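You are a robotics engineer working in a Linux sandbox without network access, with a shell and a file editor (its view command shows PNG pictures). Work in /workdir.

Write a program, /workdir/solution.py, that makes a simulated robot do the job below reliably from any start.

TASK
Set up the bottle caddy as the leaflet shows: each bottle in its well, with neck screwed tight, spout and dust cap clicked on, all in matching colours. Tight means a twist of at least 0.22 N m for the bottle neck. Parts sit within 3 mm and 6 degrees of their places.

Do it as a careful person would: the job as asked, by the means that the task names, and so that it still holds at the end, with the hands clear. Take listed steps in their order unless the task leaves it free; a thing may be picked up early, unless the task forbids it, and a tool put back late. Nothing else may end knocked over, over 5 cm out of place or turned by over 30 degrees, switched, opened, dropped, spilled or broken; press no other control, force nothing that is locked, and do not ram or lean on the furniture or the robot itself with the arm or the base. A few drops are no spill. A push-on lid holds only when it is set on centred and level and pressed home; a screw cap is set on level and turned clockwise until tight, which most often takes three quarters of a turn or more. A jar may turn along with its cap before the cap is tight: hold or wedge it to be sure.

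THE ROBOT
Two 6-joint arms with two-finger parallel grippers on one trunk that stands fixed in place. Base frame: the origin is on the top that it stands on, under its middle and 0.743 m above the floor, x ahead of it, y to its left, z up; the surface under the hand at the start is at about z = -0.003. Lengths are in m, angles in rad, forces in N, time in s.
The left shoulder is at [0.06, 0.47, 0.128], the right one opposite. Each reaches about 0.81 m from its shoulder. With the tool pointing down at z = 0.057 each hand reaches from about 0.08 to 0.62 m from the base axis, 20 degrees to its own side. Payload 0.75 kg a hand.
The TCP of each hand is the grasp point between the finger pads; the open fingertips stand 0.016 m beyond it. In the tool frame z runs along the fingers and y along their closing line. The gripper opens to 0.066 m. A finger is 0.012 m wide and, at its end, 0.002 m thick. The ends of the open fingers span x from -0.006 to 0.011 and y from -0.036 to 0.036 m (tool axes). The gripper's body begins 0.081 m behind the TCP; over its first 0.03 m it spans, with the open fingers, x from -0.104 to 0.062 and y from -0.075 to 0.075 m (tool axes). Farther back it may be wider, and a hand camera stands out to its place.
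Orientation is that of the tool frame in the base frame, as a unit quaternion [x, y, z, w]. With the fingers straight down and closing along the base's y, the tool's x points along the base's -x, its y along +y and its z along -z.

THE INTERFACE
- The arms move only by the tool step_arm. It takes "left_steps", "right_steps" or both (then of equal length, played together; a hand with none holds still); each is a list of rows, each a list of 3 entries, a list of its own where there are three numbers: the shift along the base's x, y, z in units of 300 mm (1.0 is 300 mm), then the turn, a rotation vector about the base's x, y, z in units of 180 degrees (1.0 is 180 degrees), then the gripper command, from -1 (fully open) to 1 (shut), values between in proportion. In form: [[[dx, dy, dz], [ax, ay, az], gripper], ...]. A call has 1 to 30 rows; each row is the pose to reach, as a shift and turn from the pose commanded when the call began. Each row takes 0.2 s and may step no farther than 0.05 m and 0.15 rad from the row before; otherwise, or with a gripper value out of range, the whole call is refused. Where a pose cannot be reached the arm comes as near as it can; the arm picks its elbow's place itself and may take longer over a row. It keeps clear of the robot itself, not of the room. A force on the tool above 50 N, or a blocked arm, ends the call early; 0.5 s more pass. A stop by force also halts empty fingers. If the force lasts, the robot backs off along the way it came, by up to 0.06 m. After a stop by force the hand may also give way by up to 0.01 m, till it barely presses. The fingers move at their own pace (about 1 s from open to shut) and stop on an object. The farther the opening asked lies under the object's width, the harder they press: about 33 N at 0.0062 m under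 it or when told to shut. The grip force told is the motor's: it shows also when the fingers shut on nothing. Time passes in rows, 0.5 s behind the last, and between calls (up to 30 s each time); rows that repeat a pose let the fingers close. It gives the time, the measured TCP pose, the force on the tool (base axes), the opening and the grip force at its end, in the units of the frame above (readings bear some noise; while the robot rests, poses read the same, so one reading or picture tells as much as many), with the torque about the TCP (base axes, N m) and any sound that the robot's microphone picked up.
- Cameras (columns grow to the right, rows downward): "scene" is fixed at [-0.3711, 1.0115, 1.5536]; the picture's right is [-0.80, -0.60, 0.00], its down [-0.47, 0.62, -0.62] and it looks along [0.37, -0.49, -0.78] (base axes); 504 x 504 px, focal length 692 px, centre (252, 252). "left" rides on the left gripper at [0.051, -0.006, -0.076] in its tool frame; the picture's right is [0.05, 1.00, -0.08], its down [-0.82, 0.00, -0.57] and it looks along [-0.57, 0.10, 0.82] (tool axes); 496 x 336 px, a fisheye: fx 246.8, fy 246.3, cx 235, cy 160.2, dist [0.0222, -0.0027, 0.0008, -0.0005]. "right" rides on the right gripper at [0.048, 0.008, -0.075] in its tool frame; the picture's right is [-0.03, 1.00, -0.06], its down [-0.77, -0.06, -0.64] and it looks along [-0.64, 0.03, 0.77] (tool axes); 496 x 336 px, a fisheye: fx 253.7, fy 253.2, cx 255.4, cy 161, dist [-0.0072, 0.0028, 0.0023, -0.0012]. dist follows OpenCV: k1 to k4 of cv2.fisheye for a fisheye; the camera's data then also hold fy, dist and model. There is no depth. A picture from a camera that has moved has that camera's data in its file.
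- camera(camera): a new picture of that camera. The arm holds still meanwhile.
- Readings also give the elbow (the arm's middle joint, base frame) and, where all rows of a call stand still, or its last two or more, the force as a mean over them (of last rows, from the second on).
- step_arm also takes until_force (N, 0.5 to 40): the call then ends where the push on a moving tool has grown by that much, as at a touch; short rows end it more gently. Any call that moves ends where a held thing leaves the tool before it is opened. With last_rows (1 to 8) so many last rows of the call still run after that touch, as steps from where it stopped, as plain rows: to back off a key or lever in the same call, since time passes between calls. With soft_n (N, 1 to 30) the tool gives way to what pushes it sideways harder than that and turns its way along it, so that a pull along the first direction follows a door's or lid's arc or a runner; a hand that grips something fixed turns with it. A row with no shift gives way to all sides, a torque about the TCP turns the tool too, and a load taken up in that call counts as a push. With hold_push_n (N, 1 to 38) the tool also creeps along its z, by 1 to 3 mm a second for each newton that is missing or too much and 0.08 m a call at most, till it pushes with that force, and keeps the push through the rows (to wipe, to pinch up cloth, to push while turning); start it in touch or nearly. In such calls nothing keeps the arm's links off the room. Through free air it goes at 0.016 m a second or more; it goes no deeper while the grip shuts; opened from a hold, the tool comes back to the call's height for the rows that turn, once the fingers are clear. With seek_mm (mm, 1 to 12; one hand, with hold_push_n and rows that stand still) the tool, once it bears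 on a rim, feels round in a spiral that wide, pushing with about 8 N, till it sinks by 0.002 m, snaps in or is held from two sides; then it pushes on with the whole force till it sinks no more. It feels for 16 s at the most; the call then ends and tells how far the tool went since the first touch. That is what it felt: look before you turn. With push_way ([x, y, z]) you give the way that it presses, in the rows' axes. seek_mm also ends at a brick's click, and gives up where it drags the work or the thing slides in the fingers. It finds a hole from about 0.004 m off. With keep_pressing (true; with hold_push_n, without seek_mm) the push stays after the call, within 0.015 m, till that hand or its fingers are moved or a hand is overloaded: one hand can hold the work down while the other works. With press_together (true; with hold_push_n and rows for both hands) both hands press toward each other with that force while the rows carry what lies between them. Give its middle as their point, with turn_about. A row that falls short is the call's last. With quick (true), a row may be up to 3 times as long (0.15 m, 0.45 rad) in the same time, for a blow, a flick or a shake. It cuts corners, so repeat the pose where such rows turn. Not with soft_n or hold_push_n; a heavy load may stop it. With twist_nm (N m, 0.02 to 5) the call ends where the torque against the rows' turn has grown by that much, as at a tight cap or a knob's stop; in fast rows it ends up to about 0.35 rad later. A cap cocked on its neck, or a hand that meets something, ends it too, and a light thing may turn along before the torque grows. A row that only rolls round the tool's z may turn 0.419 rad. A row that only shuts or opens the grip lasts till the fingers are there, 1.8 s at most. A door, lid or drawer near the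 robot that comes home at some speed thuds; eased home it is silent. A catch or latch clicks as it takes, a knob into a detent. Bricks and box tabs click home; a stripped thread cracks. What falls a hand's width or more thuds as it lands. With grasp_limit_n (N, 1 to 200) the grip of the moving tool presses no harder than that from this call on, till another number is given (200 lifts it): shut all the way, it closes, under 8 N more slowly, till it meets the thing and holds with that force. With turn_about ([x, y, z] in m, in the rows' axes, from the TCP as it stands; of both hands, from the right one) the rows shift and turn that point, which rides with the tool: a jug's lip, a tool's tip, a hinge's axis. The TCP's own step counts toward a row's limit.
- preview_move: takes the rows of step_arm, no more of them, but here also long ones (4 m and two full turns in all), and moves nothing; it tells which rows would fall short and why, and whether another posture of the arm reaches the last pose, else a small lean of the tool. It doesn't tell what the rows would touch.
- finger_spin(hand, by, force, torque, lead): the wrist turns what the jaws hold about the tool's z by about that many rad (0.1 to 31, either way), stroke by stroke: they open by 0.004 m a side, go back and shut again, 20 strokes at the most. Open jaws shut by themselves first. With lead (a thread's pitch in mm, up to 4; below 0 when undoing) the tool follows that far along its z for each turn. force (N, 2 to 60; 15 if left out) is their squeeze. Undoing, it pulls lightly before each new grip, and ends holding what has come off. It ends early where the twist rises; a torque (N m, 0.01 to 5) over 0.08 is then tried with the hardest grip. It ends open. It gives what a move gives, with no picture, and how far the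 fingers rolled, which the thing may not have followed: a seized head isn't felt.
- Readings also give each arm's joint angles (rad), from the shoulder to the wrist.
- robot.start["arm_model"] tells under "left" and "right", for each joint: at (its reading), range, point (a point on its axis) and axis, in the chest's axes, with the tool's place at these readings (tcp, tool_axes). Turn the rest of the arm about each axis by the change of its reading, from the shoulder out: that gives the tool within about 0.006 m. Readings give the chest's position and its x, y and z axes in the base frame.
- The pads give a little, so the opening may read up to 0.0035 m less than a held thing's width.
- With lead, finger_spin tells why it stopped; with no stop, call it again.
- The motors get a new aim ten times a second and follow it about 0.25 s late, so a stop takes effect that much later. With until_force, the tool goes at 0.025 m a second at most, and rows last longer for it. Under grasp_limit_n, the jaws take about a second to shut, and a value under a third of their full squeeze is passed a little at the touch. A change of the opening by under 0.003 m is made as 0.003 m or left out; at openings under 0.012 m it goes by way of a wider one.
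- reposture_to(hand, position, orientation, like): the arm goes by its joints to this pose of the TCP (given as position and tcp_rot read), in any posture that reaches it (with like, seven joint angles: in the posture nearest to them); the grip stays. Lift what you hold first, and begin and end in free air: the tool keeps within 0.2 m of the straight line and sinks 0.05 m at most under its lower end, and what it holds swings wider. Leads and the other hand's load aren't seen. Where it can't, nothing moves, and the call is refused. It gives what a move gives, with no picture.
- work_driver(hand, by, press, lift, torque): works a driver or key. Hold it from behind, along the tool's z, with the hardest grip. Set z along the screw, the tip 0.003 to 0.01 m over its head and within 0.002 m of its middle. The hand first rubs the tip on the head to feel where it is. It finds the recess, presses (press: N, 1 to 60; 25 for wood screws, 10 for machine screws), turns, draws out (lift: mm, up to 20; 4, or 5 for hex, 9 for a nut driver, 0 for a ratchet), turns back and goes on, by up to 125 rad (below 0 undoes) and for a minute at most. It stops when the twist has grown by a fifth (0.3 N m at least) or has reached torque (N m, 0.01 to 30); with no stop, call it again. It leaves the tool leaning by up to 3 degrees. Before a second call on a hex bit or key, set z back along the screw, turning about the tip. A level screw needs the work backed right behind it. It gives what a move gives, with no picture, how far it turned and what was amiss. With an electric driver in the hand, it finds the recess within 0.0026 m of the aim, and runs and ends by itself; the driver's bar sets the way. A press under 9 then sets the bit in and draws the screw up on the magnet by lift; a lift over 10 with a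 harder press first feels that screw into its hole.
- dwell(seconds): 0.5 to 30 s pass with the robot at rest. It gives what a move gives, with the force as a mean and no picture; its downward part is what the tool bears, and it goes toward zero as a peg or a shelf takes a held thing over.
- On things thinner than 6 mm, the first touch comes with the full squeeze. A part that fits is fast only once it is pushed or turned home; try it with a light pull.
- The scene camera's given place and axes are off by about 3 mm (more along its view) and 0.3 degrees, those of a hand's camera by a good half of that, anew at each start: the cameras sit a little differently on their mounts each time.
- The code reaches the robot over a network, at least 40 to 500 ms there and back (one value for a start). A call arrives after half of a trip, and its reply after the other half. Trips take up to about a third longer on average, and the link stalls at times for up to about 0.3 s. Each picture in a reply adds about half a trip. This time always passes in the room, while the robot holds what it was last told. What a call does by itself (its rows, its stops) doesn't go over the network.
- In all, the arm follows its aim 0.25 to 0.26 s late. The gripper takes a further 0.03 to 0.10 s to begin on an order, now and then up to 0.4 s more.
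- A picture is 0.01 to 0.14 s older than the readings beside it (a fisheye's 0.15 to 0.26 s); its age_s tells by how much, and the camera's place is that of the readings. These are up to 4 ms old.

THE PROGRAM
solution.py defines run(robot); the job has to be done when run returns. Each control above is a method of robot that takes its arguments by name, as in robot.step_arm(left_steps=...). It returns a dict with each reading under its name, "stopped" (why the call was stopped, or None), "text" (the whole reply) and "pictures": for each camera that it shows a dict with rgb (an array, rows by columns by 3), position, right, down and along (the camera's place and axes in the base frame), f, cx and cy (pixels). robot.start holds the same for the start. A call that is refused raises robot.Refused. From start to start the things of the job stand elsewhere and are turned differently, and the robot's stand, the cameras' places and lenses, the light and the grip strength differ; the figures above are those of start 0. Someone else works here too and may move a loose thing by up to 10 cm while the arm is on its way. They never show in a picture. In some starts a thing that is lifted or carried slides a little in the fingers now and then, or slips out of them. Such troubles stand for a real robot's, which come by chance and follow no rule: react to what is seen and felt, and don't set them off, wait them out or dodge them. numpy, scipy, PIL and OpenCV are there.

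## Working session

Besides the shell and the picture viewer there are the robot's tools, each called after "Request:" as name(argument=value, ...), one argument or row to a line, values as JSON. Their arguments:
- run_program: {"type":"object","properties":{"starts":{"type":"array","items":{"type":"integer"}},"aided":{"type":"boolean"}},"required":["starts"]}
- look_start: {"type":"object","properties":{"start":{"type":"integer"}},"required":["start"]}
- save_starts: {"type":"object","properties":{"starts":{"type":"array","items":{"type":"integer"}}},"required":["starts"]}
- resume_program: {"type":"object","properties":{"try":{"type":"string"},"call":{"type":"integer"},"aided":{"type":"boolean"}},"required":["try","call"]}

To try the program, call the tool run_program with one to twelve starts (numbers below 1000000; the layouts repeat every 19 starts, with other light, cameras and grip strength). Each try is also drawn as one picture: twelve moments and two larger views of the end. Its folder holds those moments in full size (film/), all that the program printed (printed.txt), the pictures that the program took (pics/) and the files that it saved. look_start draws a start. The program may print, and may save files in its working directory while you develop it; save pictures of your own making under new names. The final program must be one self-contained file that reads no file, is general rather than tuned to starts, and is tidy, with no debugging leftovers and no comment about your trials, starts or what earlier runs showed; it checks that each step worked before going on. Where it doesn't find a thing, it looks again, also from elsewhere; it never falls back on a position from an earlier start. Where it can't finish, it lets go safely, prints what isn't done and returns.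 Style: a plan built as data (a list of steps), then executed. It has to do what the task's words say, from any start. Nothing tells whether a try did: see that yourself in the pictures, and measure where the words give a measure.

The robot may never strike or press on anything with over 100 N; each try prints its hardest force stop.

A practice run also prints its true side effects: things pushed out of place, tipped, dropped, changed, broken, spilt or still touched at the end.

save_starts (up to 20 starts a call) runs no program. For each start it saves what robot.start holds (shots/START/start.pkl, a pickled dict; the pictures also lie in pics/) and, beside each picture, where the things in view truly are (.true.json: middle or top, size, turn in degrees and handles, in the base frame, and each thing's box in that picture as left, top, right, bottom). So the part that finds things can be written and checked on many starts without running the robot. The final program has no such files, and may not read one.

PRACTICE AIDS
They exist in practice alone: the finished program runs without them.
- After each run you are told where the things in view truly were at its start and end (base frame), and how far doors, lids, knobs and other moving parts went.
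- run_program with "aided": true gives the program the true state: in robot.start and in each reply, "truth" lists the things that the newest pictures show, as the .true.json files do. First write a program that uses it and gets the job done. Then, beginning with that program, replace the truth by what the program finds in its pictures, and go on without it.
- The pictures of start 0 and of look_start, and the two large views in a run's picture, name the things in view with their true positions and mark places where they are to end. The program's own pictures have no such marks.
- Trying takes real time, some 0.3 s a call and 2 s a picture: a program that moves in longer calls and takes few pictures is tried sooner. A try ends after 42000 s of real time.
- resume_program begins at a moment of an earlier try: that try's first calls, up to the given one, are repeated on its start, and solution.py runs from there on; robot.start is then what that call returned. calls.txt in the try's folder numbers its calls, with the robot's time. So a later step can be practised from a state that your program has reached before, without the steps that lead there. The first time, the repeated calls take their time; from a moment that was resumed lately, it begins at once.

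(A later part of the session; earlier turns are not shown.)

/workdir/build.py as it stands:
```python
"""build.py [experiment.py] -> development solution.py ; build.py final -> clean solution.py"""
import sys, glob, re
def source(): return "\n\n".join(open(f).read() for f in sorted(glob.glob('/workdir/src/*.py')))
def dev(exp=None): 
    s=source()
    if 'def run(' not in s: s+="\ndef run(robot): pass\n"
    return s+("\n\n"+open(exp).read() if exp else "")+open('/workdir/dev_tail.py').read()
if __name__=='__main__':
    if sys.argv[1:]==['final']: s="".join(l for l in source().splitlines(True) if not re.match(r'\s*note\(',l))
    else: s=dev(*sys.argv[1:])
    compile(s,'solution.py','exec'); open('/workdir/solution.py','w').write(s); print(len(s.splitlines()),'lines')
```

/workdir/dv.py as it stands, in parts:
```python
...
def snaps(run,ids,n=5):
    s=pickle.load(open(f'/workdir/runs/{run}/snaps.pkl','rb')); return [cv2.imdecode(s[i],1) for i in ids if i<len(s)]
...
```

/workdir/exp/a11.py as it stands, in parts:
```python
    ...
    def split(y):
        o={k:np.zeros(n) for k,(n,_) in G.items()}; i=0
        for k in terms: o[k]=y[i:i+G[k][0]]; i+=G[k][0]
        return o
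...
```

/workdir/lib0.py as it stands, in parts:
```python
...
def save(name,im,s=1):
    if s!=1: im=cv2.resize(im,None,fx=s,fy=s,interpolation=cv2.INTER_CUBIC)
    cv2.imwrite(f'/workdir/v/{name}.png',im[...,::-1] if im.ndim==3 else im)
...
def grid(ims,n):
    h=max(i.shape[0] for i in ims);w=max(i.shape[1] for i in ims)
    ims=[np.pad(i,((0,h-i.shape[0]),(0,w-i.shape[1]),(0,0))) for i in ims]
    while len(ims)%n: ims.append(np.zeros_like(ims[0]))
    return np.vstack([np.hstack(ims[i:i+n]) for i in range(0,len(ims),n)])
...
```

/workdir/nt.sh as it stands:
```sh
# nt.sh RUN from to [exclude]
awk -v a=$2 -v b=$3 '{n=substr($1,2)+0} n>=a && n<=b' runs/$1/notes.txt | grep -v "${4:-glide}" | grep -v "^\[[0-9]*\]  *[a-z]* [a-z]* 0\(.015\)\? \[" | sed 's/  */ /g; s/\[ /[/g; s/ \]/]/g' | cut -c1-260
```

```bash
cd /workdir && ls runs/043_start127 runs/043_start127/film && python3 exp/stat.py 043 | tail -30
```

```text
runs/043_start127:
calls.txt
film
film.png
log.pkl
notes.txt
pics
printed.txt
snaps.pkl
solution.py
state_1007.pkl
state_1055.pkl
state_1133.pkl
state_1174.pkl
state_1213.pkl
state_1246.pkl
state_1282.pkl
state_1309.pkl
state_1347.pkl
state_1380.pkl
state_1425.pkl
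state_1450.pkl
state_150.pkl
state_1502.pkl
state_1540.pkl
state_1586.pkl
state_1619.pkl
state_1669.pkl
state_1708.pkl
state_327.pkl
state_374.pkl
state_428.pkl
state_500.pkl
state_554.pkl
state_603.pkl
state_639.pkl
state_690.pkl
state_741.pkl
state_778.pkl
state_822.pkl
state_870.pkl
state_914.pkl

runs/043_start127/film:
00_0s.png
01_56s.png
02_116s.png
03_243s.png
04_405s.png
05_625s.png
06_1014s.png
07_1247s.png
08_1541s.png
09_1895s.png
10_2329s.png
11_2734s.png
    (2.8, np.float64(1.5), '043_start127', '[1129]', 'ok')
    (2.8, np.float64(1.3), '043_start127', '[1343]', 'ok')
    (2.2, np.float64(1.9), '043_start135', '[778]', 'ok')
    (2.2, np.float64(1.3), '043_start132', '[766]', 'ok')
    (2.1, np.float64(1.7), '043_start129', '[962]', 'ok')
    (2.1, np.float64(1.1), '043_start132', '[686]', 'ok')
    (1.8, np.float64(0.9), '043_start129', '[1064]', 'ok')
    (1.8, np.float64(0.5), '043_start127', '[1278]', 'ok')
    (1.7, np.float64(2.5), '043_start130', '[722]', 'ok')
    (1.7, np.float64(1.1), '043_start128', '[1024]', 'ok')
    (1.4, np.float64(3.5), '043_start128', '[801]', 'ok')
    (1.4, np.float64(0.9), '043_start135', '[927]', 'ok')
    (1.3, np.float64(0.6), '043_start134', '[786]', 'ok')
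    (1.2, np.float64(2.7), '043_start132', '[944]', 'ok')
    (1.2, np.float64(1.5), '043_start130', '[879]', 'ok')
    (1.1, np.float64(2.4), '043_start131', '[958]', 'ok')
    (1.1, np.float64(1.3), '043_start131', '[687]', 'ok')
(' insert  bottle the walnut caddy is not where it should be ', 2)
(' insert  cap the  cap is not where it should be ', 2)
(' insert  spout the  spout is not where it should be ', 2)
(' insert  cap the  arm did not get there: stopped in  ( hand): the held thing  the tool; th', 2)
(' clear  spout the  spout is not where it should be ', 1)
(' insert  neck the  bottle is not where it should be ', 1)
(' insert  neck the  neck is not seen on its seat ', 1)
(' clear  cap the  cap lies the other way round ', 1)
(' insert  neck the  neck is not where it should be ', 1)
(' insert  spout the  hand has met something ', 1)
('043_start127', '[658]     pushed? 0.2356 0.4337 0.3049 0.3946', 'caddy 0.43 [-1.6 13.7  0. ] -1.987')
('043_start127', '[735]     pushed? 0.4422 0.5807 1.268 2.991', 'caddy 0.58 [ -0.6 -12.6  -0. ] -2.034')
('043_start129', '[442]     pushed? 0.1926 0.436 0.3247 0.1863', 'caddy 0.19 [ 1.   1.6 -0. ] -6.195')
```

View /workdir/runs/043_start127/film.png

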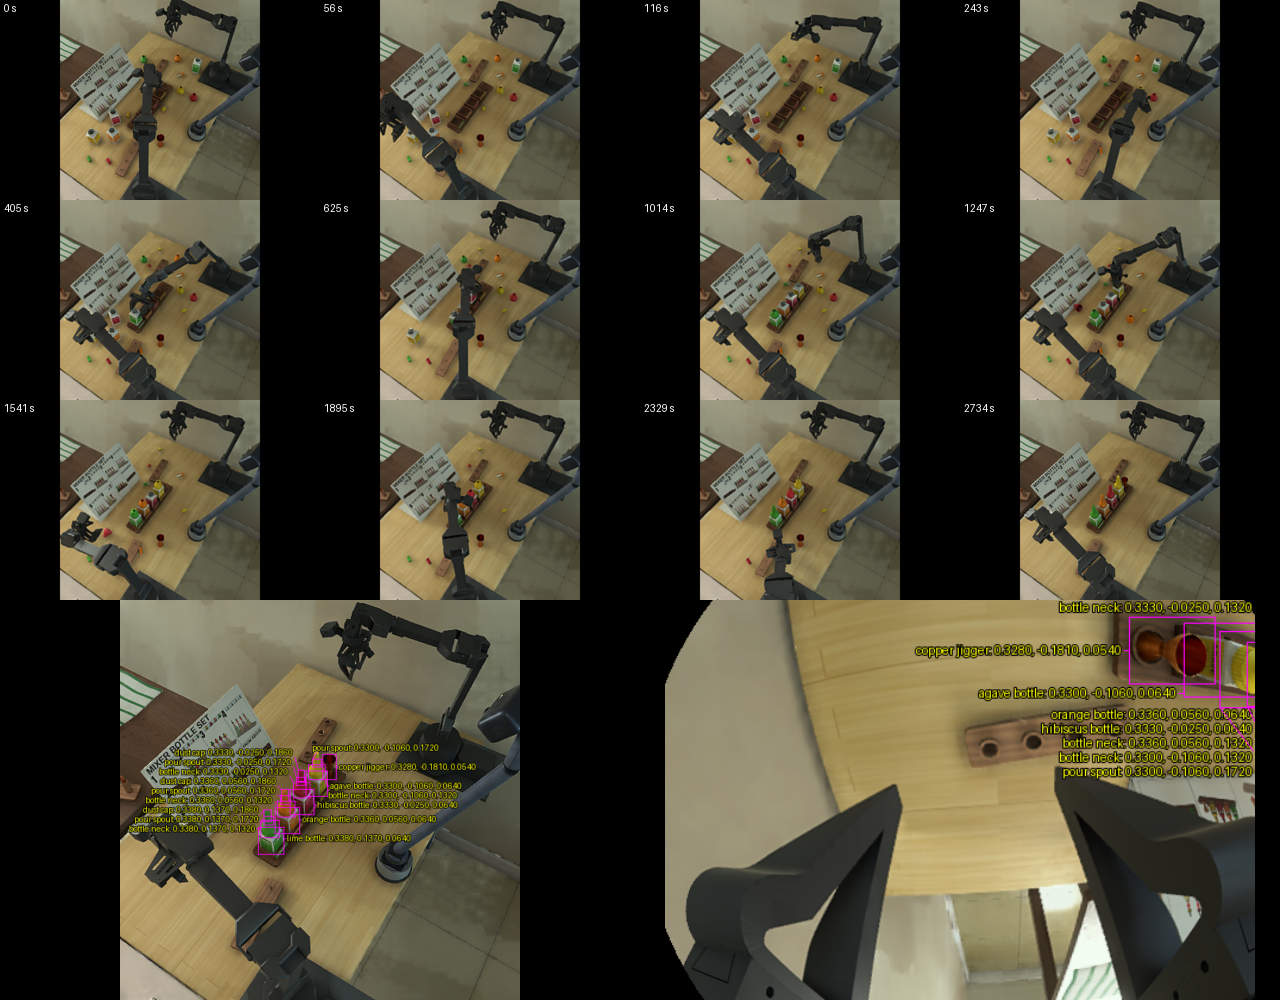

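```bash
cd /workdir && cat > exp/ends.py <<'E'
import sys,glob,cv2,numpy as np
t=[]
for d in sorted(glob.glob(f'/workdir/runs/{sys.argv[1]}_*')):
    im=cv2.imread(sorted(glob.glob(d+'/film/*'))[-1]); h,w=im.shape[:2]
    c=im[int(h*.33):int(h*.70),int(w*.28):int(w*.62)] if h==w else im
    c=cv2.resize(c,(360,392),interpolation=cv2.INTER_CUBIC); cv2.putText(c,d.split('start')[-1],(5,25),0,.8,(255,255,255),2); t.append(c)
while len(t)%4: t.append(t[0]*0)
cv2.imwrite('/workdir/v/a.png',np.vstack([np.hstack(t[i:i+4]) for i in range(0,len(t),4)]))
E
python3 exp/ends.py 043; for r in runs/043_*; do echo $r $(grep -ci click $r/notes.txt); done; grep -i -m5 click runs/043_start130/notes.txt
```

```text
runs/043_start127 16
runs/043_start128 16
runs/043_start129 16
runs/043_start130 16
runs/043_start131 16
runs/043_start132 16
runs/043_start133 12
runs/043_start134 14
runs/043_start135 16
runs/043_start136 16
[650] STEP click green spout checkpoint 650
[672]     clicked 
[726] STEP click orange spout checkpoint 726
[752]     clicked 
[790] STEP click red spout checkpoint 790
```

View /workdir/v/a.png

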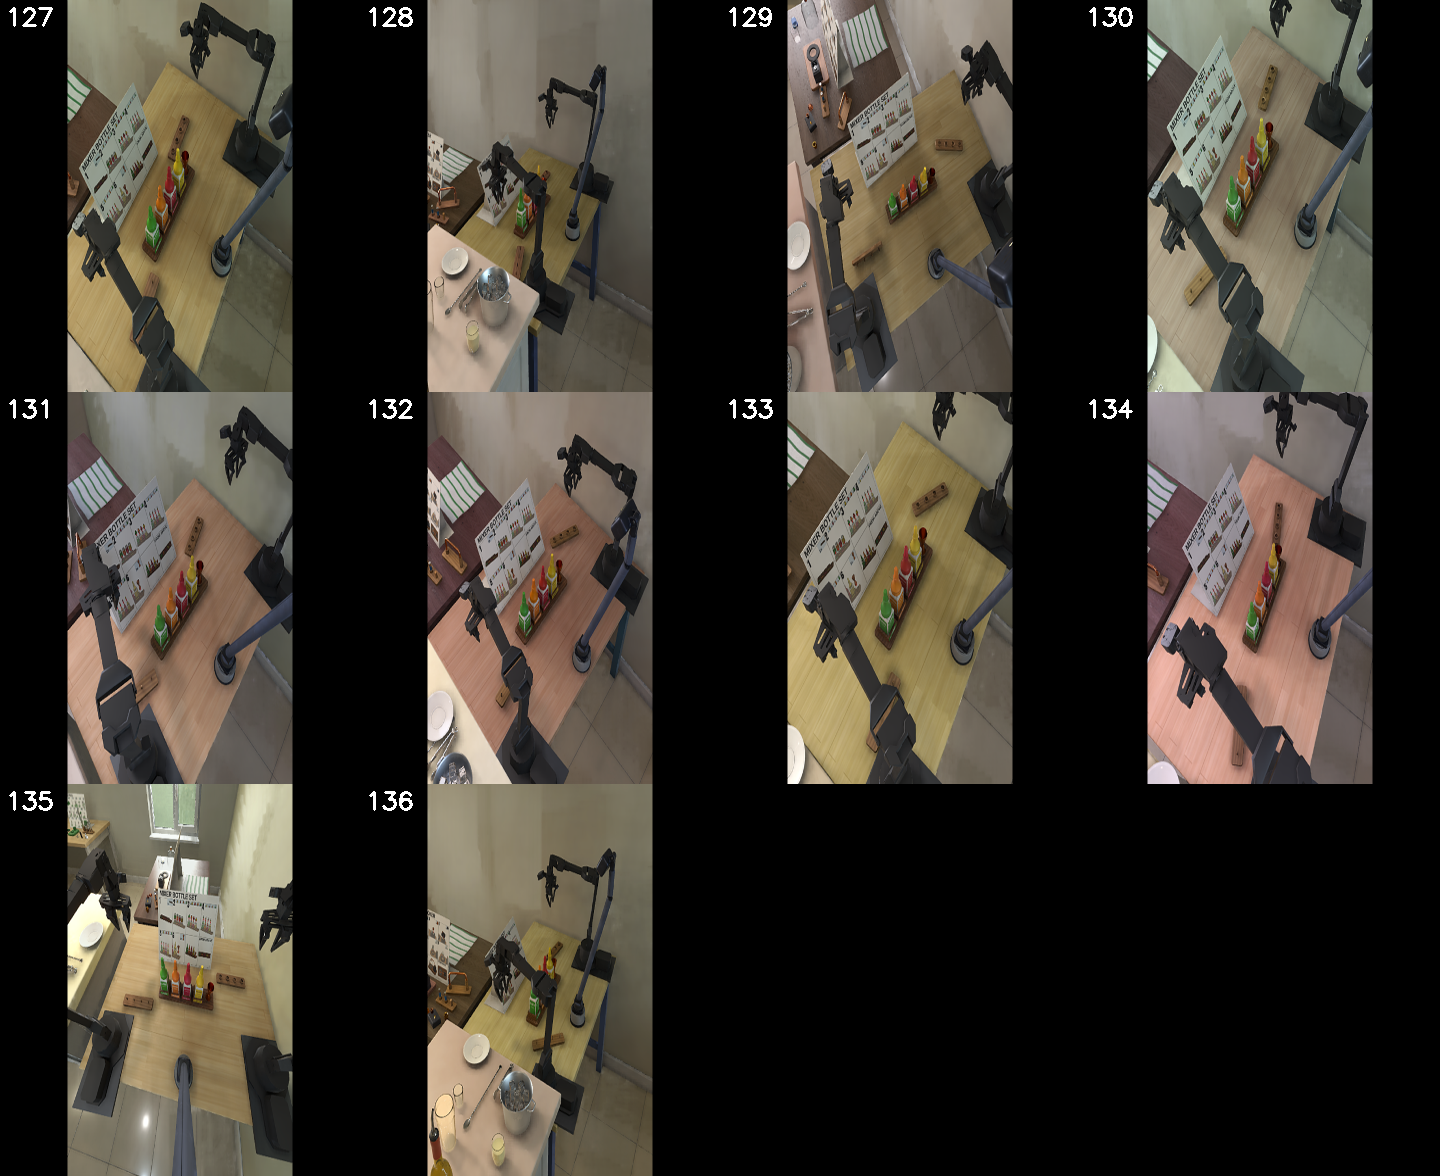

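```bash
cd /workdir && for r in 133 134; do echo == $r; grep -iE "click|snap|SETBACK|STEP insert .* (spout|cap)" runs/043_start$r/notes.txt | cut -c1-150; done; cat src/80_job.py src/90_plan.py
```

```text
== 133
[474] SETBACK insert red neck the red neck is not where it should be 
[651] STEP insert green spout checkpoint 651
[689]    robot: step_arm ['heard: snap']
[693] STEP click green spout checkpoint 693
[693] STEP insert orange spout checkpoint 693
[761]    robot: step_arm ['heard: snap']
[765] STEP click orange spout checkpoint 765
[765] STEP insert red spout checkpoint 765
[801]    robot: step_arm ['heard: snap']
[805] STEP click red spout checkpoint 805
[805] STEP insert yellow spout checkpoint 805
[865]    robot: step_arm ['heard: snap']
[869] STEP click yellow spout checkpoint 869
[869] STEP insert green cap checkpoint 869
[882] SETBACK insert green cap the green cap is not where it should be 
[889] STEP insert orange cap checkpoint 889
[942] STEP click orange cap checkpoint 942
[968]    robot: step_arm ['heard: snap']
[974]     clicked 
[974] STEP insert red cap checkpoint 974
[1028] STEP click red cap checkpoint 1028
[1051]    robot: step_arm ['heard: snap']
[1062]     clicked 
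[1062] STEP insert yellow cap checkpoint 1062
[1082] SETBACK insert yellow cap the left arm did not get there: stopped in row 7 (left hand): the held thing left the tool; the commanded pose is now
[1091] STEP insert green cap checkpoint 1091
[1140] STEP click green cap checkpoint 1140
[1163]    robot: step_arm ['heard: snap']
[1169]     clicked 
[1169] STEP insert yellow cap checkpoint 1169
[1241] STEP click yellow cap checkpoint 1241
[1262]    robot: step_arm ['heard: snap']
[1266]     clicked 
== 134
[718] STEP insert green spout checkpoint 718
[790] STEP click green spout checkpoint 790
[813]    robot: step_arm ['heard: snap']
[819]     clicked 
[819] STEP insert orange spout checkpoint 819
[858]    robot: step_arm ['heard: snap']
[862] STEP click orange spout checkpoint 862
[862] STEP insert red spout checkpoint 862
[902] STEP click red spout checkpoint 902
[922]    robot: step_arm ['heard: snap']
[926]     clicked 
[926] STEP insert yellow spout checkpoint 926
[942] SETBACK insert yellow spout the right hand has met something 
[949] STEP insert yellow spout checkpoint 949
[1013]    robot: step_arm ['heard: snap']
[1017] STEP click yellow spout checkpoint 1017
[1017] STEP insert green cap checkpoint 1017
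[1070] STEP click green cap checkpoint 1070
[1097]    robot: step_arm ['heard: snap']
[1107]     clicked 
[1107] STEP insert orange cap checkpoint 1107
[1185] STEP click orange cap checkpoint 1185
[1212]    robot: step_arm ['heard: snap']
[1223]     clicked 
[1223] STEP insert red cap checkpoint 1223
[1300] STEP click red cap checkpoint 1300
[1332]    robot: step_arm ['heard: snap']
[1336]     clicked 
[1336] STEP insert yellow cap checkpoint 1336
[1382] STEP click yellow cap checkpoint 1382
[1406]    robot: step_arm ['heard: snap']
[1417]     clicked 
# ---------------------------------------------------------------- the job

TIGHT = 0.38  # N m: the 0.22 that the neck needs, the wrist's own friction and a margin
PITCH = 4.0 * MM
ASIDES = np.vstack([np.zeros(3), 1.5 * COMPASS[::8], 2.4 * COMPASS[4::8], 3 * COMPASS[::8]]) * MM  # where a seat is felt for


class Job(Handling):
    """The actions of the plan. Each raises Setback unless it has found that it worked."""

    def clear(self, part):
        """Moves the part to open ground if the bottles would later be in the way of taking it."""
        now, later = Transfer(self.room, self.arms, part), Transfer(self.room, self.arms, part)
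        later.things = later.things + [self.room.base(Thing(part.kind, colour, part.pose, part.size))[0] for colour in COLOURS]
        if clearance(part.centre[None], np.zeros(1), later.things[-4:], 0.2) > 0.11:
            return
        waiting = min(choice.cost for choice in later.takings(later.fitting, now.holds) + later.takings(later.relaying, now.holds))
        choice = min(now.takings(later.relaying, now.holds), key=lambda choice: choice.cost)
        note("    clear", part, waiting, choice.cost)
        if choice.cost < min(waiting - 2, TOO_AWKWARD):
            self.take(part, choice)
            self.put_down(later.setting_down(choice.arm))

    def insert(self, part):
        """Sets the part into its well, its ring or the part below it."""
        if part in self.room.fitted:
            return
        choice = self.fetch(part)
        arm, spin, above = choice.arm, choice.tool @ choice.arm.hold, shift(Z * (SEATS[part.kind].depth + 30) * MM)
        self.come_over(arm, above @ self.room.seat(part) @ choice.tool)
        self.reach(arm, above @ self.room.seat(part) @ choice.tool)
        if not any(self.enter(choice, self.room.seat(part) @ spin, aside) for aside in ASIDES[:SEATS[part.kind].tries]):
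            raise Setback(f"the {part} does not go in")
        self.let_go(arm, choice.opening, part)
        self.check_seat(part, [self.look(arm)], SEATS[part.kind].loose * MM)

    def check_seat(self, part, views, loose):
        """Makes sure that the part sits centred and level on what takes it, no higher than it may."""
        self.room.count_fitted(part, False)
        self.room.follow_caddy(views)
        (base, others), seat = self.room.base(part), self.room.seat(part)
        guesses = [part, *(part.at(shift(Z * height) @ seat) for height in (loose, SEATS[part.kind].depth * MM))]
        around = [base, *(thing for thing in others if thing is not part)]
        found, score = best_of(fit(guess, views, around, SET_ON, (9, 5, 2, 1)) for guess in guesses)
        guesses = [base, base.at(shift((found.centre - base.centre) * [1, 1, 0]) @ base.pose)]
        below, match = best_of(fit(guess, views, [found, *around[1:]], IN_CADDY, (6, 3, 1)) for guess in guesses[:1 + (part.kind in BASES)])
        seat = below.pose @ inverse(base.pose) @ seat
        miss = found.centre - part.at(seat).centre
        note("    below", round(match, 2), ((below.centre - base.centre) / MM).round(1), snap(below, views[0], [found]))
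        note("    seated", round(score, 2), (miss / MM).round(1), np.arccos(found.axis[2].clip(-1, 1)) / DEG, snap(found, views[0], [base]), truly(self, part))
        if score < max(FOUND, self.room.demand(part, PLAIN)) or match < FOUND / 2:
            raise Setback(f"the {part} is not seen on its seat")
        if length(miss[:2]) > 4.5 * MM or abs(miss[2] - loose / 2) > loose / 2 + 4.5 * MM or found.axis[2] < np.cos(9 * DEG):
            raise Setback(f"the {part} does not sit right")
        astray = (below.centre - base.centre) * [1, 1, 0] * (match > SURE)  # a bottle shows where its well is, but for its play
        self.room.move_caddy(shift(astray - astray.clip(-1.5 * MM, 1.5 * MM)) @ self.room.caddy.pose)
        part.pose = pose(seat[:3, :3], found.centre - Z * part.height / 2)
        self.room.count_fitted(part, True)

    def tighten(self, part):
        """Turns the neck clockwise, stroke by stroke, till it resists with the torque asked for."""
        choice, arc = Approach(self.room, self.arms, part, FASTENING["neck"]).turning()
        arm, rise = choice.arm, PITCH * part.size / (2 * np.pi)

        def swing(angle, rise, **options):
            tool, angles = arm.tool(arm.meant), np.linspace(0, angle, 2 + int(abs(angle) / 0.1))[1:]
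            screw = shift(np.outer(angles * rise, Z)) @ turn(Z, angles)
            arm.glide(arm.joints_for(tool @ inverse(choice.tool) @ screw @ choice.tool), free=False, **options)

        def turned():
            return (0.3 - gap(arm.pose, part.pose @ choice.tool)[1][2]) % (2 * np.pi) - 0.3

        self.close_in(part, choice)
        for _ in range(2 + int(15 / arc)):
            arm.grip(0.0, grasp_limit_n=FASTENING["neck"].squeeze)
            with suppress(Setback):
                swing(-arc, rise, twist_nm=0.2)
            note("      stroke", turned(), arc, arm.twist, arm.width / MM, ((arm.pose @ inverse(choice.tool) - part.pose)[:3, 3] / MM).round(1))
            while arm.twist < TIGHT and turned() < arc - 0.1 and arm.width > 42 * MM * part.size:
                swing(-0.03 if arm.twist > 0.2 else -0.05, rise)
                note("      inch", turned(), arm.twist, arm.width / MM)
            tight = arm.twist >= TIGHT and arm.width > 42 * MM * part.size
            part.pose = shift(-Z * turned() * rise) @ part.pose
            arm.start_anew()
            if tight:
                self.let_go(arm, FULL_OPENING, part)
                return self.check_seat(part, [self.look(arm)], 0)
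            arm.grip(FULL_OPENING)
            swing(turned(), 0)
            part.pose = self.refit(part, [self.look(arm)], self.room.others(part), STANDING)
            arm.settle(part.pose @ choice.tool)
        raise Setback(f"the {part} does not get tight")

    def click(self, part):
        """Presses the part down till it is heard to snap home."""
        choice = Approach(self.room, self.arms, part, FASTENING[part.kind]).pressing()
        self.close_in(part, choice)
        choice.arm.grip(0.0, grasp_limit_n=FASTENING[part.kind].squeeze)
        choice.arm.push_till_snap()
        self.let_go(choice.arm, CARRYING[part.kind].opening * MM, part)
        note("    clicked", truly(self, part))
        if not self.link.snapped:
            raise Setback(f"the {part} did not click")

    def perform(self, action, part):
        self.link.workpiece = part
        if self.link.snapped:
            return self.free_hands()
        if part in self.room.lost:
            self.survey()
        if part in self.room.lost:
            raise Setback(f"the {part} is nowhere to be seen")
        getattr(self, action)(part)

    def free_hands(self):
        """Sets down what a hand holds, and opens it."""
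        for arm in self.arms:
            if arm.load in self.link.clicked:
                arm.load = None
            if arm.has_slipped:  # the fingers may still be closing
                with suppress(Setback):
                    arm.grip(0.0)
            for _ in range(3):
                if arm.holds_on:
                    with suppress(Setback):
                        self.put_down(Transfer(self.room, self.arms, arm.load).setting_down(arm))
            if not arm.holds_on and arm.opening == 0:
                with suppress(Setback):
                    self.let_go(arm, min(FULL_OPENING, arm.width + 0.014))

    def recover(self, part, thorough):
        """After a setback: frees the hands, and sees where the caddy and the part are and whether that is on its seat."""
        self.busy.shunned = self.busy.shunned[-3:] + [self.busy.pose]
        self.room.setbacks[part] += 1
        at_caddy = self.room.over_caddy(self.busy.pose[:3, 3])
        self.free_hands()
        if self.link.snapped:
            part.pose = self.room.seat(part)
            return self.room.count_fitted(part, True)
        if self.carrier:
            raise Setback(f"the {self.carrier.load} could not be set down")
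        self.room.count_fitted(part, False)
        if thorough:
            self.survey()
        elif at_caddy:
            self.room.follow_caddy(self.look_round(self.room.seat(part)[:3, 3], []))
        views = self.locate(part)
        if part not in self.room.lost and self.room.near_seat(part):
            self.check_seat(part, views, SEATS[part.kind].loose * MM)

    def withdraw(self):
        self.free_hands()
        self.travel(self.busy, stance(self.busy, *HOME))
# ---------------------------------------------------------------- the plan

Step = namedtuple("Step", "stage action kind colour")
LEAFLET = {"bottle": ["insert"], "neck": ["insert", "tighten"], "spout": ["insert", "click"],
           "cap": ["insert", "click"], "jigger": ["insert"]}
PLAN = [Step(0, "clear", kind, colour) for kind, colour in PARTS if kind != "bottle"] + [
    Step(stage, action, kind, colour) for stage, (wanted, actions) in enumerate(LEAFLET.items(), 1)
    for kind, colour in PARTS if kind == wanted for action in actions]
ATTEMPTS = 8


def execute(job, plan):
    """Works through the plan and returns the steps not done. After a setback a part waits till its stage's end."""
    todo, undone, setbacks = list(plan), [], Counter()
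    while todo:
        step = todo[0]
        part = job.room.parts[step.kind, step.colour]
        note("STEP", step.action, part, checkpoint(job) if step.stage else "")
        try:
            job.perform(step.action, part)
            todo.remove(step)
        except MISHAPS as setback:
            print(f"{step.action} {part}: {setback}")
            note("SETBACK", step.action, part, setback, "" if isinstance(setback, Setback) else traceback.format_exc())
            setbacks[step.stage, part] += 1
            count = setbacks[step.stage, part]
            if isinstance(setback, Surprise) and count < ATTEMPTS:
                continue
            with suppress(*MISHAPS):
                job.recover(part, thorough=count % 3 == 2)
            own = [s for s in plan if s._replace(action=step.action) == step]
            todo = [s for s in todo if s not in own]
            if count < (ATTEMPTS if step.stage else 2):
                todo = sorted(todo + own, key=lambda s: s.stage)
            elif step.stage:
                undone += own[own.index(step):] + [s for s in todo if s.colour == step.colour]
                todo = [s for s in todo if s not in undone]
    return undone


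def run(robot):
    job, undone = Job(robot), [step for step in PLAN if step.stage]
    try:
        job.survey()
        undone = execute(job, PLAN)
        job.withdraw()
    except MISHAPS as setback:
        note(traceback.format_exc())
        print(setback)
    print("Not done: " + ", ".join(f"{s.action} {s.colour} {s.kind}" for s in undone) if undone else "The caddy is set up.")
```

```bash
cd /workdir && for r in runs/043_*; do echo $r snaps $(grep -c "heard: snap" $r/notes.txt) other $(grep -o "heard: [a-z ,]*" $r/notes.txt | grep -v "snap$" | sort | uniq -c | tr '\n' ' '); done; sed -n 686,691p runs/043_start133/calls.txt | cut -c1-260; sh nt.sh 043_start127 640 760 | cut -c1-170 | head -70
```

```text
runs/043_start127 snaps 8 other
runs/043_start128 snaps 8 other
runs/043_start129 snaps 8 other
runs/043_start130 snaps 8 other
runs/043_start131 snaps 8 other
runs/043_start132 snaps 8 other
runs/043_start133 snaps 8 other
runs/043_start134 snaps 8 other
runs/043_start135 snaps 8 other
runs/043_start136 snaps 8 other
686 1156.1 s step_arm
687 1157.4 s step_arm
688 1158.7 s step_arm
689 1160.0 s step_arm
690 1162.0 s step_arm
691 1162.2 s camera
[646] refit orange neck 1 0.72 [-0.6 0.4 1.3] [0. 0. -0.] #151
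[648] settle 1 [-0.1 -0.2 0.8]
[649] refit orange neck 2 0.76 [0.2 0.1 0.4] [0. 0. -0.] #152
[651] refit orange neck 2 0.73 [0.3 0.1 0.3] [-0. 0. 0.] #153
[652] lower 1.118 [-0.1 -0.3 0.2] [-0.5 -0.2 2.9]
[653] took orange neck 49 49.24 13.1 0.061 [-0.5 0.2 0.1]
[655] hold orange neck 0.63 [0.2 -0.2 -0.4] [-0.3 -0.7 0.1] #154
[658] pushed? 0.2356 0.4337 0.3049 0.3946
[658] caddy 0.43 [-1.6 13.7 0.] -1.987
[660] hold orange neck 0.67 [0. -0. 0.] [0.2 0.2 -0.] #155
[660] refit orange bottle 1 0.13 [0.6 -5.4 2.1] [0. -0. -0.1] #156
[660] SETBACK insert orange neck the orange bottle is not where it should be 
[660] choice orange neck [7.0, 24.8, 36.0] right -15
[664] hold orange neck 0.68 [-0.3 -0.1 0.5] [0.2 0.1 -0.1] #157
[666] lower 13 [0.6 -1. 12.8] [-0.5 -1.8 2.5]
[667] lower 9 [0.8 -0.4 9.3] [0.2 0.1 2.7]
[668] lower 5 [0.9 -0. 5.3] [0.1 0.9 2.8]
[669] lower 1 [0.8 1.2 3.5] [1.2 2.2 6.2]
[670] lower -2.535 [1.1 1.8 3.2] [1.4 2.7 12.3]
[671] eased -1.735 [1. 1.9 3.3] [-0.7 -1.4 7.1]
[672] eased -0.7354 [1.1 1.4 3.2] [0.1 -0.4 1.8]
[674] released 0.6199 -0.3855 [2.9 6.1 3.8]
[676] refit orange neck 1 0.67 [0.3 -0.5 -0.5] [0.7 0.6 0.] #158
[684] caddy 0.46 [0.1 -0.7 0.] -1.979
[690] relocate orange neck [0.76, 0.0] [0.1714 0.001 0.0144] [0.172 0.0012 0.0141] [0.0008 -0.0028 1.] ['#159', '#160', '#161']
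[690] STEP insert red neck checkpoint 690
[690] choice red neck [4.7, 1.4] right -7
[694] refit red neck 1 0.46 [-0.2 1. -0.1] [0. 0. -0.] #162
[696] refit red neck 2 0.4 [-0.1 -0.6 0.7] [0. 0. -0.] #163
[698] refit red neck 2 0.32 [0.2 1. -0.5] [0. 0. -0.] #164
[699] lower 0.5268 [-0.4 -0.7 0.4] [-0.8 -0.2 3.8]
[700] took red neck 49.3 49.24 16.5 0 [1.9 1.2 -0.6]
[702] slid? 0.3161 0.3185 0.58
[702] swung? 0.3161 0.3978 0.58
[702] hold red neck 0.32 [0. 0. 0.] [0. 0. 0.] #165
[704] pushed? 0.3762 0.4501 1.001 0.3268
[704] caddy 0.38 [1. 0.2 -0.] -1.874
[706] slid? 0.5166 0.5543 0.522
[706] hold red neck 0.52 [0.2 -0.3 -1.4] [-0.1 -2.2 0.] #166
[706] refit red bottle 1 0.39 [-1.1 -0.1 0.4] [-0. 0. 0.] #167
[710] settle 2 [-0.9 0.4 2.]
[711] slid? 0.5067 0.5024 0.5166
[711] hold red neck 0.51 [0. 0. 0.] [0. 0. 0.] #168
[711] refit red bottle 1 0.28 [0.5 -0.3 -0.4] [0. -0. -0.1] #169
[714] settle 2 [-0.8 0.2 0.9]
[715] slid? 0.5072 0.5074 0.5067
[715] hold red neck 0.51 [0.2 0. -0.4] [-0.1 -0.5 0.] #170
[715] refit red bottle 1 0.29 [-0.2 -0.2 -0.3] [0. -0. -0.2] #171
[717] lower 9.868 [-0.6 -0.2 10.6] [4.1 6.7 5.8]
[718] lower 5.868 [-0.2 0.6 10.8] [3. 6.1 10.5]
[719] eased 6.668 [-0.2 0.6 10.8] [1.8 3.5 3.8]
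[720] slid? 0.5209 0.5174 0.5072
[720] hold red neck 0.52 [0.5 0. -0.2] [-0. -1.8 0.] #172
[720] in 2 [-0.2 1.2 12.9] 1.783 
[722] caught? 0.3457 [-1.9 -2.3 7.] [-0.9 -0.6 6.9] #173 
[723] lower 5 [-0.6 -0.2 5.5] [4.6 8.6 3.1]
[724] lower 1 [-0.6 -0.3 1.6] [4.9 8.7 3.1]
[725] lower -1 [-0.5 -0. 0.4] [4.3 7.3 2.4]
[727] released 0.1735 4.582 [3.3 5.6 1.9]
[729] pushed? 0.4088 0.469 0.9705 0.7042
[729] caddy 0.41 [0.2 -0.2 0.] -1.929
[729] below 0.34 [-1.1 -1.1 -0.1] #174
[729] seated 0.05 [1.6 0.5 3.3] 0.3822 #175 
[729] SETBACK insert red neck the red neck is not seen on its seat 
[735] pushed? 0.4422 0.5807 1.268 2.991
[735] caddy 0.58 [-0.6 -12.6 -0.] -2.034
[741] red neck 1 [0.4976 0.1046 0.015] [0.4963 0.1013 0.0185] [0.0001 0.0001 1.] 3 0.1911
[741] red neck 8 [0.5002 0.1073 0.0109] [0.5033 0.0996 0.0085] [0.9009 -0.2271 -0.3699] 3 0.7077
[741] relocate red neck [0.0, 0.0, 0.71] [0.3261 -0.0139 0.1455] [0.5033 0.0996 0.0085] [0.9009 -0.2271 -0.3699] ['#176', '#177', '#178']
[741] STEP insert yellow neck checkpoint 741
```

```bash
cd /workdir && cat > /tmp/a.py <<'E'
from dv import *
r='043_start127'
save('a',grid(snaps(r,[155,156,165,167,169,171,172,173,174,175]),5))
E
./py /tmp/a.py; sed -n 1,60p dv.py | cut -c1-220
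```

```text
import sys, importlib
sys.path.insert(0,'/workdir')
import build, os
open(f'/tmp/S{os.getpid()}.py','w').write(build.dev(os.environ.get('EXP')))
sys.path.insert(0,'/tmp'); S=importlib.import_module(f'S{os.getpid()}'); S.ECHO=True
sys.modules['S']=S
for _v in list(vars(S).values()):
    if isinstance(_v,type) and _v.__module__==S.__name__: _v.__module__='S'
from lib0 import load, save, truth0, rd, grid, plot, pickle, json
globals().update({k:v for k,v in vars(S).items() if not k.startswith('__')})
def readlog(run):
    start,L=pickle.load(open(f'/workdir/runs/{run}/log.pkl','rb')); return start,L
class Done(BaseException): pass
class Replay:
    class Refused(Exception): pass
    def __init__(s,run,upto=10**9): s.run=run; s.start,s.L=readlog(run); s.i=0; s.upto=upto; s.files=picfiles(run,s.L)
    def __getattr__(s,name):
        if name.startswith('__'): raise AttributeError(name)
        def call(**kw):
            if s.i>=min(len(s.L),s.upto): raise Done()
            n,k,o,t=s.L[s.i]; s.i+=1; S.LOG.append(s.L[s.i-1])
            if n!=name or set(k)!=set(kw) or k.get('camera')!=kw.get('camera'): print('DIVERGED',s.i,n,name); raise Done()
            if isinstance(o,str): raise s.Refused(o)
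            return {**o,'pictures':{c:{**p,'rgb':rd(s.files[s.i])} for c,p in o['pictures'].items()}}
        return call

import glob,types
def picfiles(run,L):
    F=sorted([f for f in glob.glob(f'/workdir/runs/{run}/pics/*.png') if not f.split('/')[-1].startswith('000_')],key=lambda f:int(f.split('/')[-1].split('_')[0]))
    K=[i+1 for i,l in enumerate(L) if l[0]=='camera']
    return dict(zip(K,F[max(0,len(F)-len(K)):]))
def allviews(run,ncal=20):
    start,L=readlog(run); F=picfiles(run,L); link=Link(types.SimpleNamespace(start=start)); arms=[Arm(link,'left'),Arm(link,'right')]; V=[]
    for i,(n,k,o,t) in enumerate(L):
        if isinstance(o,str): continue
        if 'left_position' in o: link.reading=o
        if n=='camera' and k['camera']!='scene' and i+1 in F:
            a=arms[k['camera']=='right']; v=View(a,{**o['pictures'][a.side],'rgb':rd(F[i+1])}); v.i=i+1; v.read=link.reading; v.truth=o.get('truth'); V.append(v)
    P=calibrate(arms,V[:ncal])
    for v in V: v.place()
    return link,arms,V,P
def ortho(v,T,xr,zr,ppm=5,g=10):
    "rectify onto plane x-z of T, mm"
    x,z=np.meshgrid(np.arange(xr[0],xr[1],1/ppm),np.arange(zr[1],zr[0],-1/ppm))
    im=cv2.remap(v.rgb,v.project(carry(T,np.stack([x,0*x,z],-1).reshape(-1,3)*MM)).reshape(x.shape+(2,)).astype('f4'),None,cv2.INTER_CUBIC); im=(255*(im/255)**.75).astype('u1')
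    for a in range(-500,500,g):
        for b in range(-500,500,g): cv2.circle(im,(round((a-xr[0])*ppm),round((zr[1]-b)*ppm)),1,(255,0,255) if a==0 or b==0 else (0,0,255),-1)
        if a%(2*g)==0: cv2.putText(im,str(a),(round((a-xr[0])*ppm)-8,12),0,.38,(0,0,255)); cv2.putText(im,str(a),(0,round((zr[1]-a)*ppm)+4),0,.38,(0,0,255))
    return im
class Fake:
    "kinematic stand-in"
    class Refused(Exception): pass
    def __init__(s,n): s.start=load(n); s.r=dict(s.start); l=Link(s); s.a={k:Arm(l,k) for k in('left','right')}; l.reading=s.r; s.rows=0
    def step_arm(s,**kw):
        for k,a in s.a.items():
            if k+'_steps' in kw:
                m,w,g=kw[k+'_steps'][-1]; s.rows+=len(kw[k+'_steps']); T=a.read_pose(); T=pose(turn(w,np.pi)[:3,:3]@T[:3,:3],T[:3,3]+np.array(m)*.3)
                s.r[k+'_position']=T[:3,3]; s.r[k+'_tcp_rot']=Rotation.from_matrix(T[:3,:3]).as_quat(); s.r[k+'_joint angles']=np.insert(a.joints_for(T)*[-a.sign,1,1,-a.sign,1,-a.sign],2,0)
        return {**s.r,'stopped':None}
    def camera(s,camera): return {'pictures':s.start['pictures']}
```

View /workdir/v/a.png

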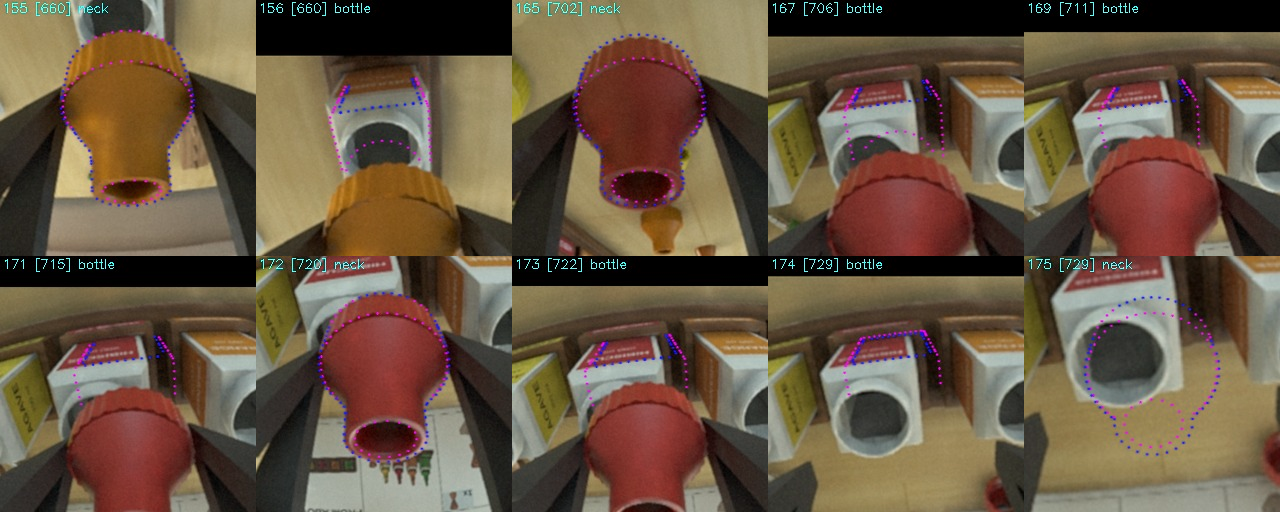

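```bash
cd /workdir && sed -n 196,245p src/57_room.py; sed -n 275,315p src/57_room.py; cat src/45_sight.py
```

```text
        if score > FOUND:
            part.pose = found.pose
        else:
            self.lost.append(part)
            self.blanks[part.kind, part.colour].append(part.centre)

    def move_caddy(self, place):
        for thing in [*self.fitted, self.caddy]:
            thing.pose = place @ inverse(self.caddy.pose) @ thing.pose

    def bottle_match(self, caddy, views):
        """How well the bottles in the wells bear out this place of the caddy."""
        move = caddy.pose @ inverse(self.caddy.pose)
        return sum(fit(part.at(move @ part.pose), views, self.others(part), IN_CADDY, (4, 2, 1))[1]
                   for part in self.fitted if part.kind == "bottle")

    def follow_caddy(self, views):
        """Keeps track of the caddy, which creeps as it is worked on and may have been pushed."""
        others, spread = self.others(self.caddy), [4, 4, 0, 0, 0, 2, 0]
        found, score = fit(self.caddy, views, others, spread, (9, 5, 2, 1))
        if score < 0.45:
            pushes = np.array(list(itertools.product([-0.012, 0, 0.012], [-0.024, -0.012, 0, 0.012, 0.024], [0], [0], [0], [-0.09, 0, 0.09])))
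            rough = [fit(self.caddy.at(place), views, others, spread, (9, 5)) for place in nudged(self.caddy.pose, pushes)]
            pushed = best_of(fit(guess, views, others, spread, (5, 3, 2, 1)) for guess in leading(rough, 4))
            note("    pushed?", score, pushed[1], self.bottle_match(found, views), self.bottle_match(pushed[0], views))
            if pushed[1] > max(score + 0.12, PLAIN) and self.bottle_match(pushed[0], views) >= self.bottle_match(found, views):
                found, score = pushed
        note("    caddy", round(score, 2), ((found.centre - self.caddy.centre) / MM).round(1), gap(found.pose, turn(Z, -np.pi / 2))[1][2] / DEG)
        if score > FOUND:
            self.move_caddy(found.pose)

    def renew(self, views):
        """Finds the caddy and the loose parts anew."""
        guesses = [self.caddy]
        with suppress(Setback):
            guesses.append(self.caddy.at(self.find_caddy(top_view(views), views, 44).pose))
        self.move_caddy(best_of(fit(guess, views, self.others(self.caddy), FLAT) for guess in guesses)[0].pose)
        self.lost += self.doubtful(views, FOUND)
        self.find_lost(views, SEARCHES)

    def doubtful(self, views, least):
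        return [part for part in self.loose() if self.confirm(part, views, self.others(part))[1] < least]

    def missing(self, view):
        """The loose parts that this view should show plainly, and doesn't."""
        near = [part for part in self.loose() if part is not view.load and length(part.centre - view.eye) < 0.25 + 4 * part.reach]
        return [part for part in near if view.sees(part.spheres()[:, :3], self.others(part)).all() and not self.near_seat(part)
                and colour_share(part, [view], self.others(part)) < 0.4 and self.confirm(part, [view], self.others(part))[1] < 0.12]

    def find_level(self):
    def over_caddy(self, point):
        return clearance(self.on_table(point[None]), np.zeros(1), [self.caddy]) < 0.02

    def over_plate(self, point):
        return any(thing.lies_under(point) for thing in [self.caddy, *self.racks])

    def on_table(self, points):
        return self.table.world(self.table.local(points) * [1, 1, 0])

    def seat(self, part):
        """The pose in which the part is to end."""
        place = [self.wells.get(part.colour, RING), BEHIND_LABEL, WELL_FLOOR + SEATS[part.kind].height]
        return self.caddy.pose @ shift(np.multiply(place, MM * self.caddy.size))

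    def near_seat(self, part):
        return length(gap(part.pose, self.seat(part))[0]) < 0.025 and part.axis[2] > 0.8

    def base(self, part):
        """What the part goes onto, as one thing, and all else that may hide it."""
        if part.kind not in BASES:
            return self.caddy.at(self.caddy.pose), self.others(self.caddy)
        below = [other for other in self.fitted if other.colour == part.colour and other is not part]
        place = self.seat(self.parts["bottle", part.colour])
        return Thing("bottle", part.colour, place, part.size, BASES[part.kind]), self.others(*below)

    def demand(self, part, score):
        """The score to ask of a part; it sinks with each setback, as some parts show poorly in any picture."""
        return FOUND / 2 + (score - FOUND / 2) / (1 + self.setbacks[part])

    def count_fitted(self, part, on_seat):
        self.fitted = [other for other in self.fitted if other is not part] + [part] * on_seat

    def loose(self):
        return [part for part in self.parts.values() if part not in self.fitted + self.lost]

    def obstacles(self, part):
        return [self.table, *self.guards, *self.others(part)]

    def others(self, *left_out):
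        """All that is known to stand on the table or round it, but for these things."""
        return [t for t in [self.caddy, *self.fixtures, *self.racks, *self.parts.values()] if t not in [*left_out, *self.lost]]
# ---------------------------------------------------------------- fitting shapes to pictures

# Hue and its leeway in degrees, and the saturations between which a colour begins to count.
TINTS = {"green": (108, 30, 0.15, 0.5), "orange": (27, 11, 0.35, 0.85), "red": (-5, 14, 0.25, 0.65),
         "yellow": (47, 11, 0.35, 0.85), "copper": (14, 16, 0.35, 0.75), "walnut": (18, 14, 0.1, 0.35),
         "beech": (26, 9, 0.2, 0.6), "white": (0, 999, 0.4, 0.05)}
Edges = namedtuple("Edges", "view points pixels normals coloured")


def likeness(rgb, colour):
    """From 0 to 1, how much these white-balanced pixels look like the colour."""
    hue, leeway, pale, vivid = TINTS[colour]
    hsv = cv2.cvtColor(rgb.astype(np.float32).reshape(1, -1, 3), cv2.COLOR_RGB2HSV).reshape(rgb.shape)
    off = np.abs((hsv[..., 0] - hue + 180) % 360 - 180) / leeway
    return np.exp(-off ** 3) * ((hsv[..., 1] - pale) / (vivid - pale)).clip(0, 1) * ((hsv[..., 2] - 15) / 30).clip(0, 1)


def hiders(thing, others):
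    """Those of the others that can hide the thing. A cap is not hidden by the spout that sticks in it."""
    return [other for other in others if thing.kind != "cap" or other.colour != thing.colour]


def outline(thing, view, others):
    """The edges of the thing that the view should show. Normals point away from the coloured side."""
    shape, eye = thing.shape, thing.local(view.eye)
    lines = shape.edges(eye)
    crease = np.arange(len(lines))[::-1] < shape.creases
    seen = entry(shape.planes, eye, unit(lines[:, :3] - eye), -0.4 * MM).min(0) > length(lines[:, :3] - eye)
    points, ways, crease = lines[seen, :3], lines[seen, 3:], crease[seen]
    aside = unit(np.cross(points - eye, ways)) * MM

    def beside(offset):
        """0 for nothing, 1 for a plain and 2 for a coloured piece, so many mm to the side of each point."""
        hit = entry(shape.planes, eye, unit(points + offset * aside - eye))
        return np.isfinite(hit.min(0)) * (1 + shape.coloured[hit.argmin(0)])

    behind, ahead = beside(-0.45), beside(0.45)
    aside[ahead > behind] *= -1
    coloured = (behind == 2) != (ahead == 2)
    keep = np.where(coloured, beside(-2.5 * length(eye) / view.focal[0] / MM) == 2, (behind != ahead) | crease)
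    keep[keep] = view.sees(thing.world(points[keep]), hiders(thing, others))
    cells = np.column_stack([unit(points - eye) * length(eye - Z * shape.height / 2) // (0.6 * shape.step), coloured, crease])
    keep = np.flatnonzero(keep)[np.unique(cells[keep], axis=0, return_index=True)[1]]  # lines behind each other count once
    for other in (other for other in others if other.colour == thing.colour and other.shape.coloured.any()):
        coloured &= np.isinf(other.entry(view.eye, unit(thing.world(points) - view.eye), MM)[other.shape.coloured]).all(0)
    pixels, along, out = [view.project(thing.world((points + step)[keep])) for step in (0, ways * 1e-4, aside)]
    normals = unit(along - pixels)[:, ::-1] * [1, -1]
    normals *= np.sign(dot(normals, out - pixels))[:, None]
    return Edges(view, points[keep], pixels, normals, coloured[keep])


def feel(edges, colour, reach):
    """How many pixels along each normal the picture's edge lies, and from 0 to 1 how distinct it is."""
    steps = np.arange(-int(2 * reach) - 4, int(2 * reach) + 5) / 2
    line = edges.pixels[:, None] + steps[:, None] * edges.normals[:, None]
    along = edges.normals[:, None, ::-1] * [0.7, -0.7]
    strip = edges.view.colours(np.array([line - along, line + along])).mean(0)
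    change = length(strip[:, 5:-1] + strip[:, 4:-2] - strip[:, 2:-4] - strip[:, 1:-5]) / (strip.mean((1, 2))[:, None] + 30)
    like = likeness(strip, colour)
    strength = np.where(edges.coloured[:, None], 2.6 * np.sqrt(change * (like[:, :-6] - like[:, 6:]).clip(0)), 1.6 * change)
    peak = (change[:, 1:-1] >= change[:, :-2]) & (change[:, 1:-1] > change[:, 2:])
    strength = strength[:, 1:-1] * peak
    rows, best = np.arange(len(strip)), (strength * (1 - 0.6 * (steps[4:-4] / reach) ** 2)).argmax(1)
    before, at, after = [change[rows, best + k] for k in range(3)]
    fine = ((after - before) / (4 * at - 2 * before - 2 * after + 1e-9)).clip(-0.5, 0.5)
    return steps[4 + best] + fine / 2, strength[rows, best].clip(0, 1)


def fit(thing, views, others, spread, reaches=(8, 4, 2, 1), axes=np.eye(3)):
    """Moves the thing till its edges meet those in the pictures, looking so many mm far in each round.

    spread is how sure its pose is: mm along and degrees about the axes, then percent of its size.
    Returns the moved thing and the share of its outline that the pictures confirm.
    """
    pivot, x, score = pose(axes, thing.centre), np.zeros(7), 0.0
    spread, hung = np.multiply(spread, [MM] * 3 + [DEG] * 3 + [0.01]) + 1e-7, inverse(pivot) @ thing.pose
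    idle = np.append(np.zeros(3), hung[:3, 2]) * thing.is_round  # a turn that changes nothing

    def moved(x):
        place = nudged(pivot, x[:6] - idle * (idle @ x[:6])) @ hung
        return Thing(thing.kind, thing.colour, place, thing.size * (1 + x[6]), thing.shape)

    def misses(x):
        guess = moved(x)
        return np.concatenate([(dot(e.view.project(guess.world(e.points)) - e.pixels, e.normals) - offset)
                               for e, offset, _ in felt])[:, None]

    for reach in reaches:
        outlines = [e for e in (outline(moved(x), view, others) for view in views) if len(e.points) > 4]
        if not outlines:
            return thing, 0.0
        spans = [max(2.0, reach * MM * e.view.focal[0] / length(thing.centre - e.view.eye)) for e in outlines]
        felt = [(e, *feel(e, thing.colour, span)) for e, span in zip(outlines, spans)]
        strength = np.concatenate([s for _, _, s in felt])
        x = solve(misses, x, spread, np.mean(spans) * np.array([1.0, 0.45]), 0.6 * np.mean(spans) / (strength[:, None] + 1e-3))
    coloured = np.concatenate([e.coloured for e in outlines]) + 0.3
    return moved(x), (coloured * strength / (1 + (misses(x)[:, 0] / 1.1) ** 4)).sum() / (coloured.sum() + 8)


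def pursue(thing, *arguments):
    """Fits again and again, as long as the match gets better."""
    found = fit(thing, *arguments)
    for _ in range(5):
        before, found = found, fit(found[0], *arguments)
        if found[1] < before[1] + 0.02:
            return best_of([before, found])
    return found


def best_of(matches):
    return max(matches, key=lambda match: match[1])


def leading(matches, count):
    return [thing for thing, _ in sorted(matches, key=lambda match: -match[1])[:count]]
```

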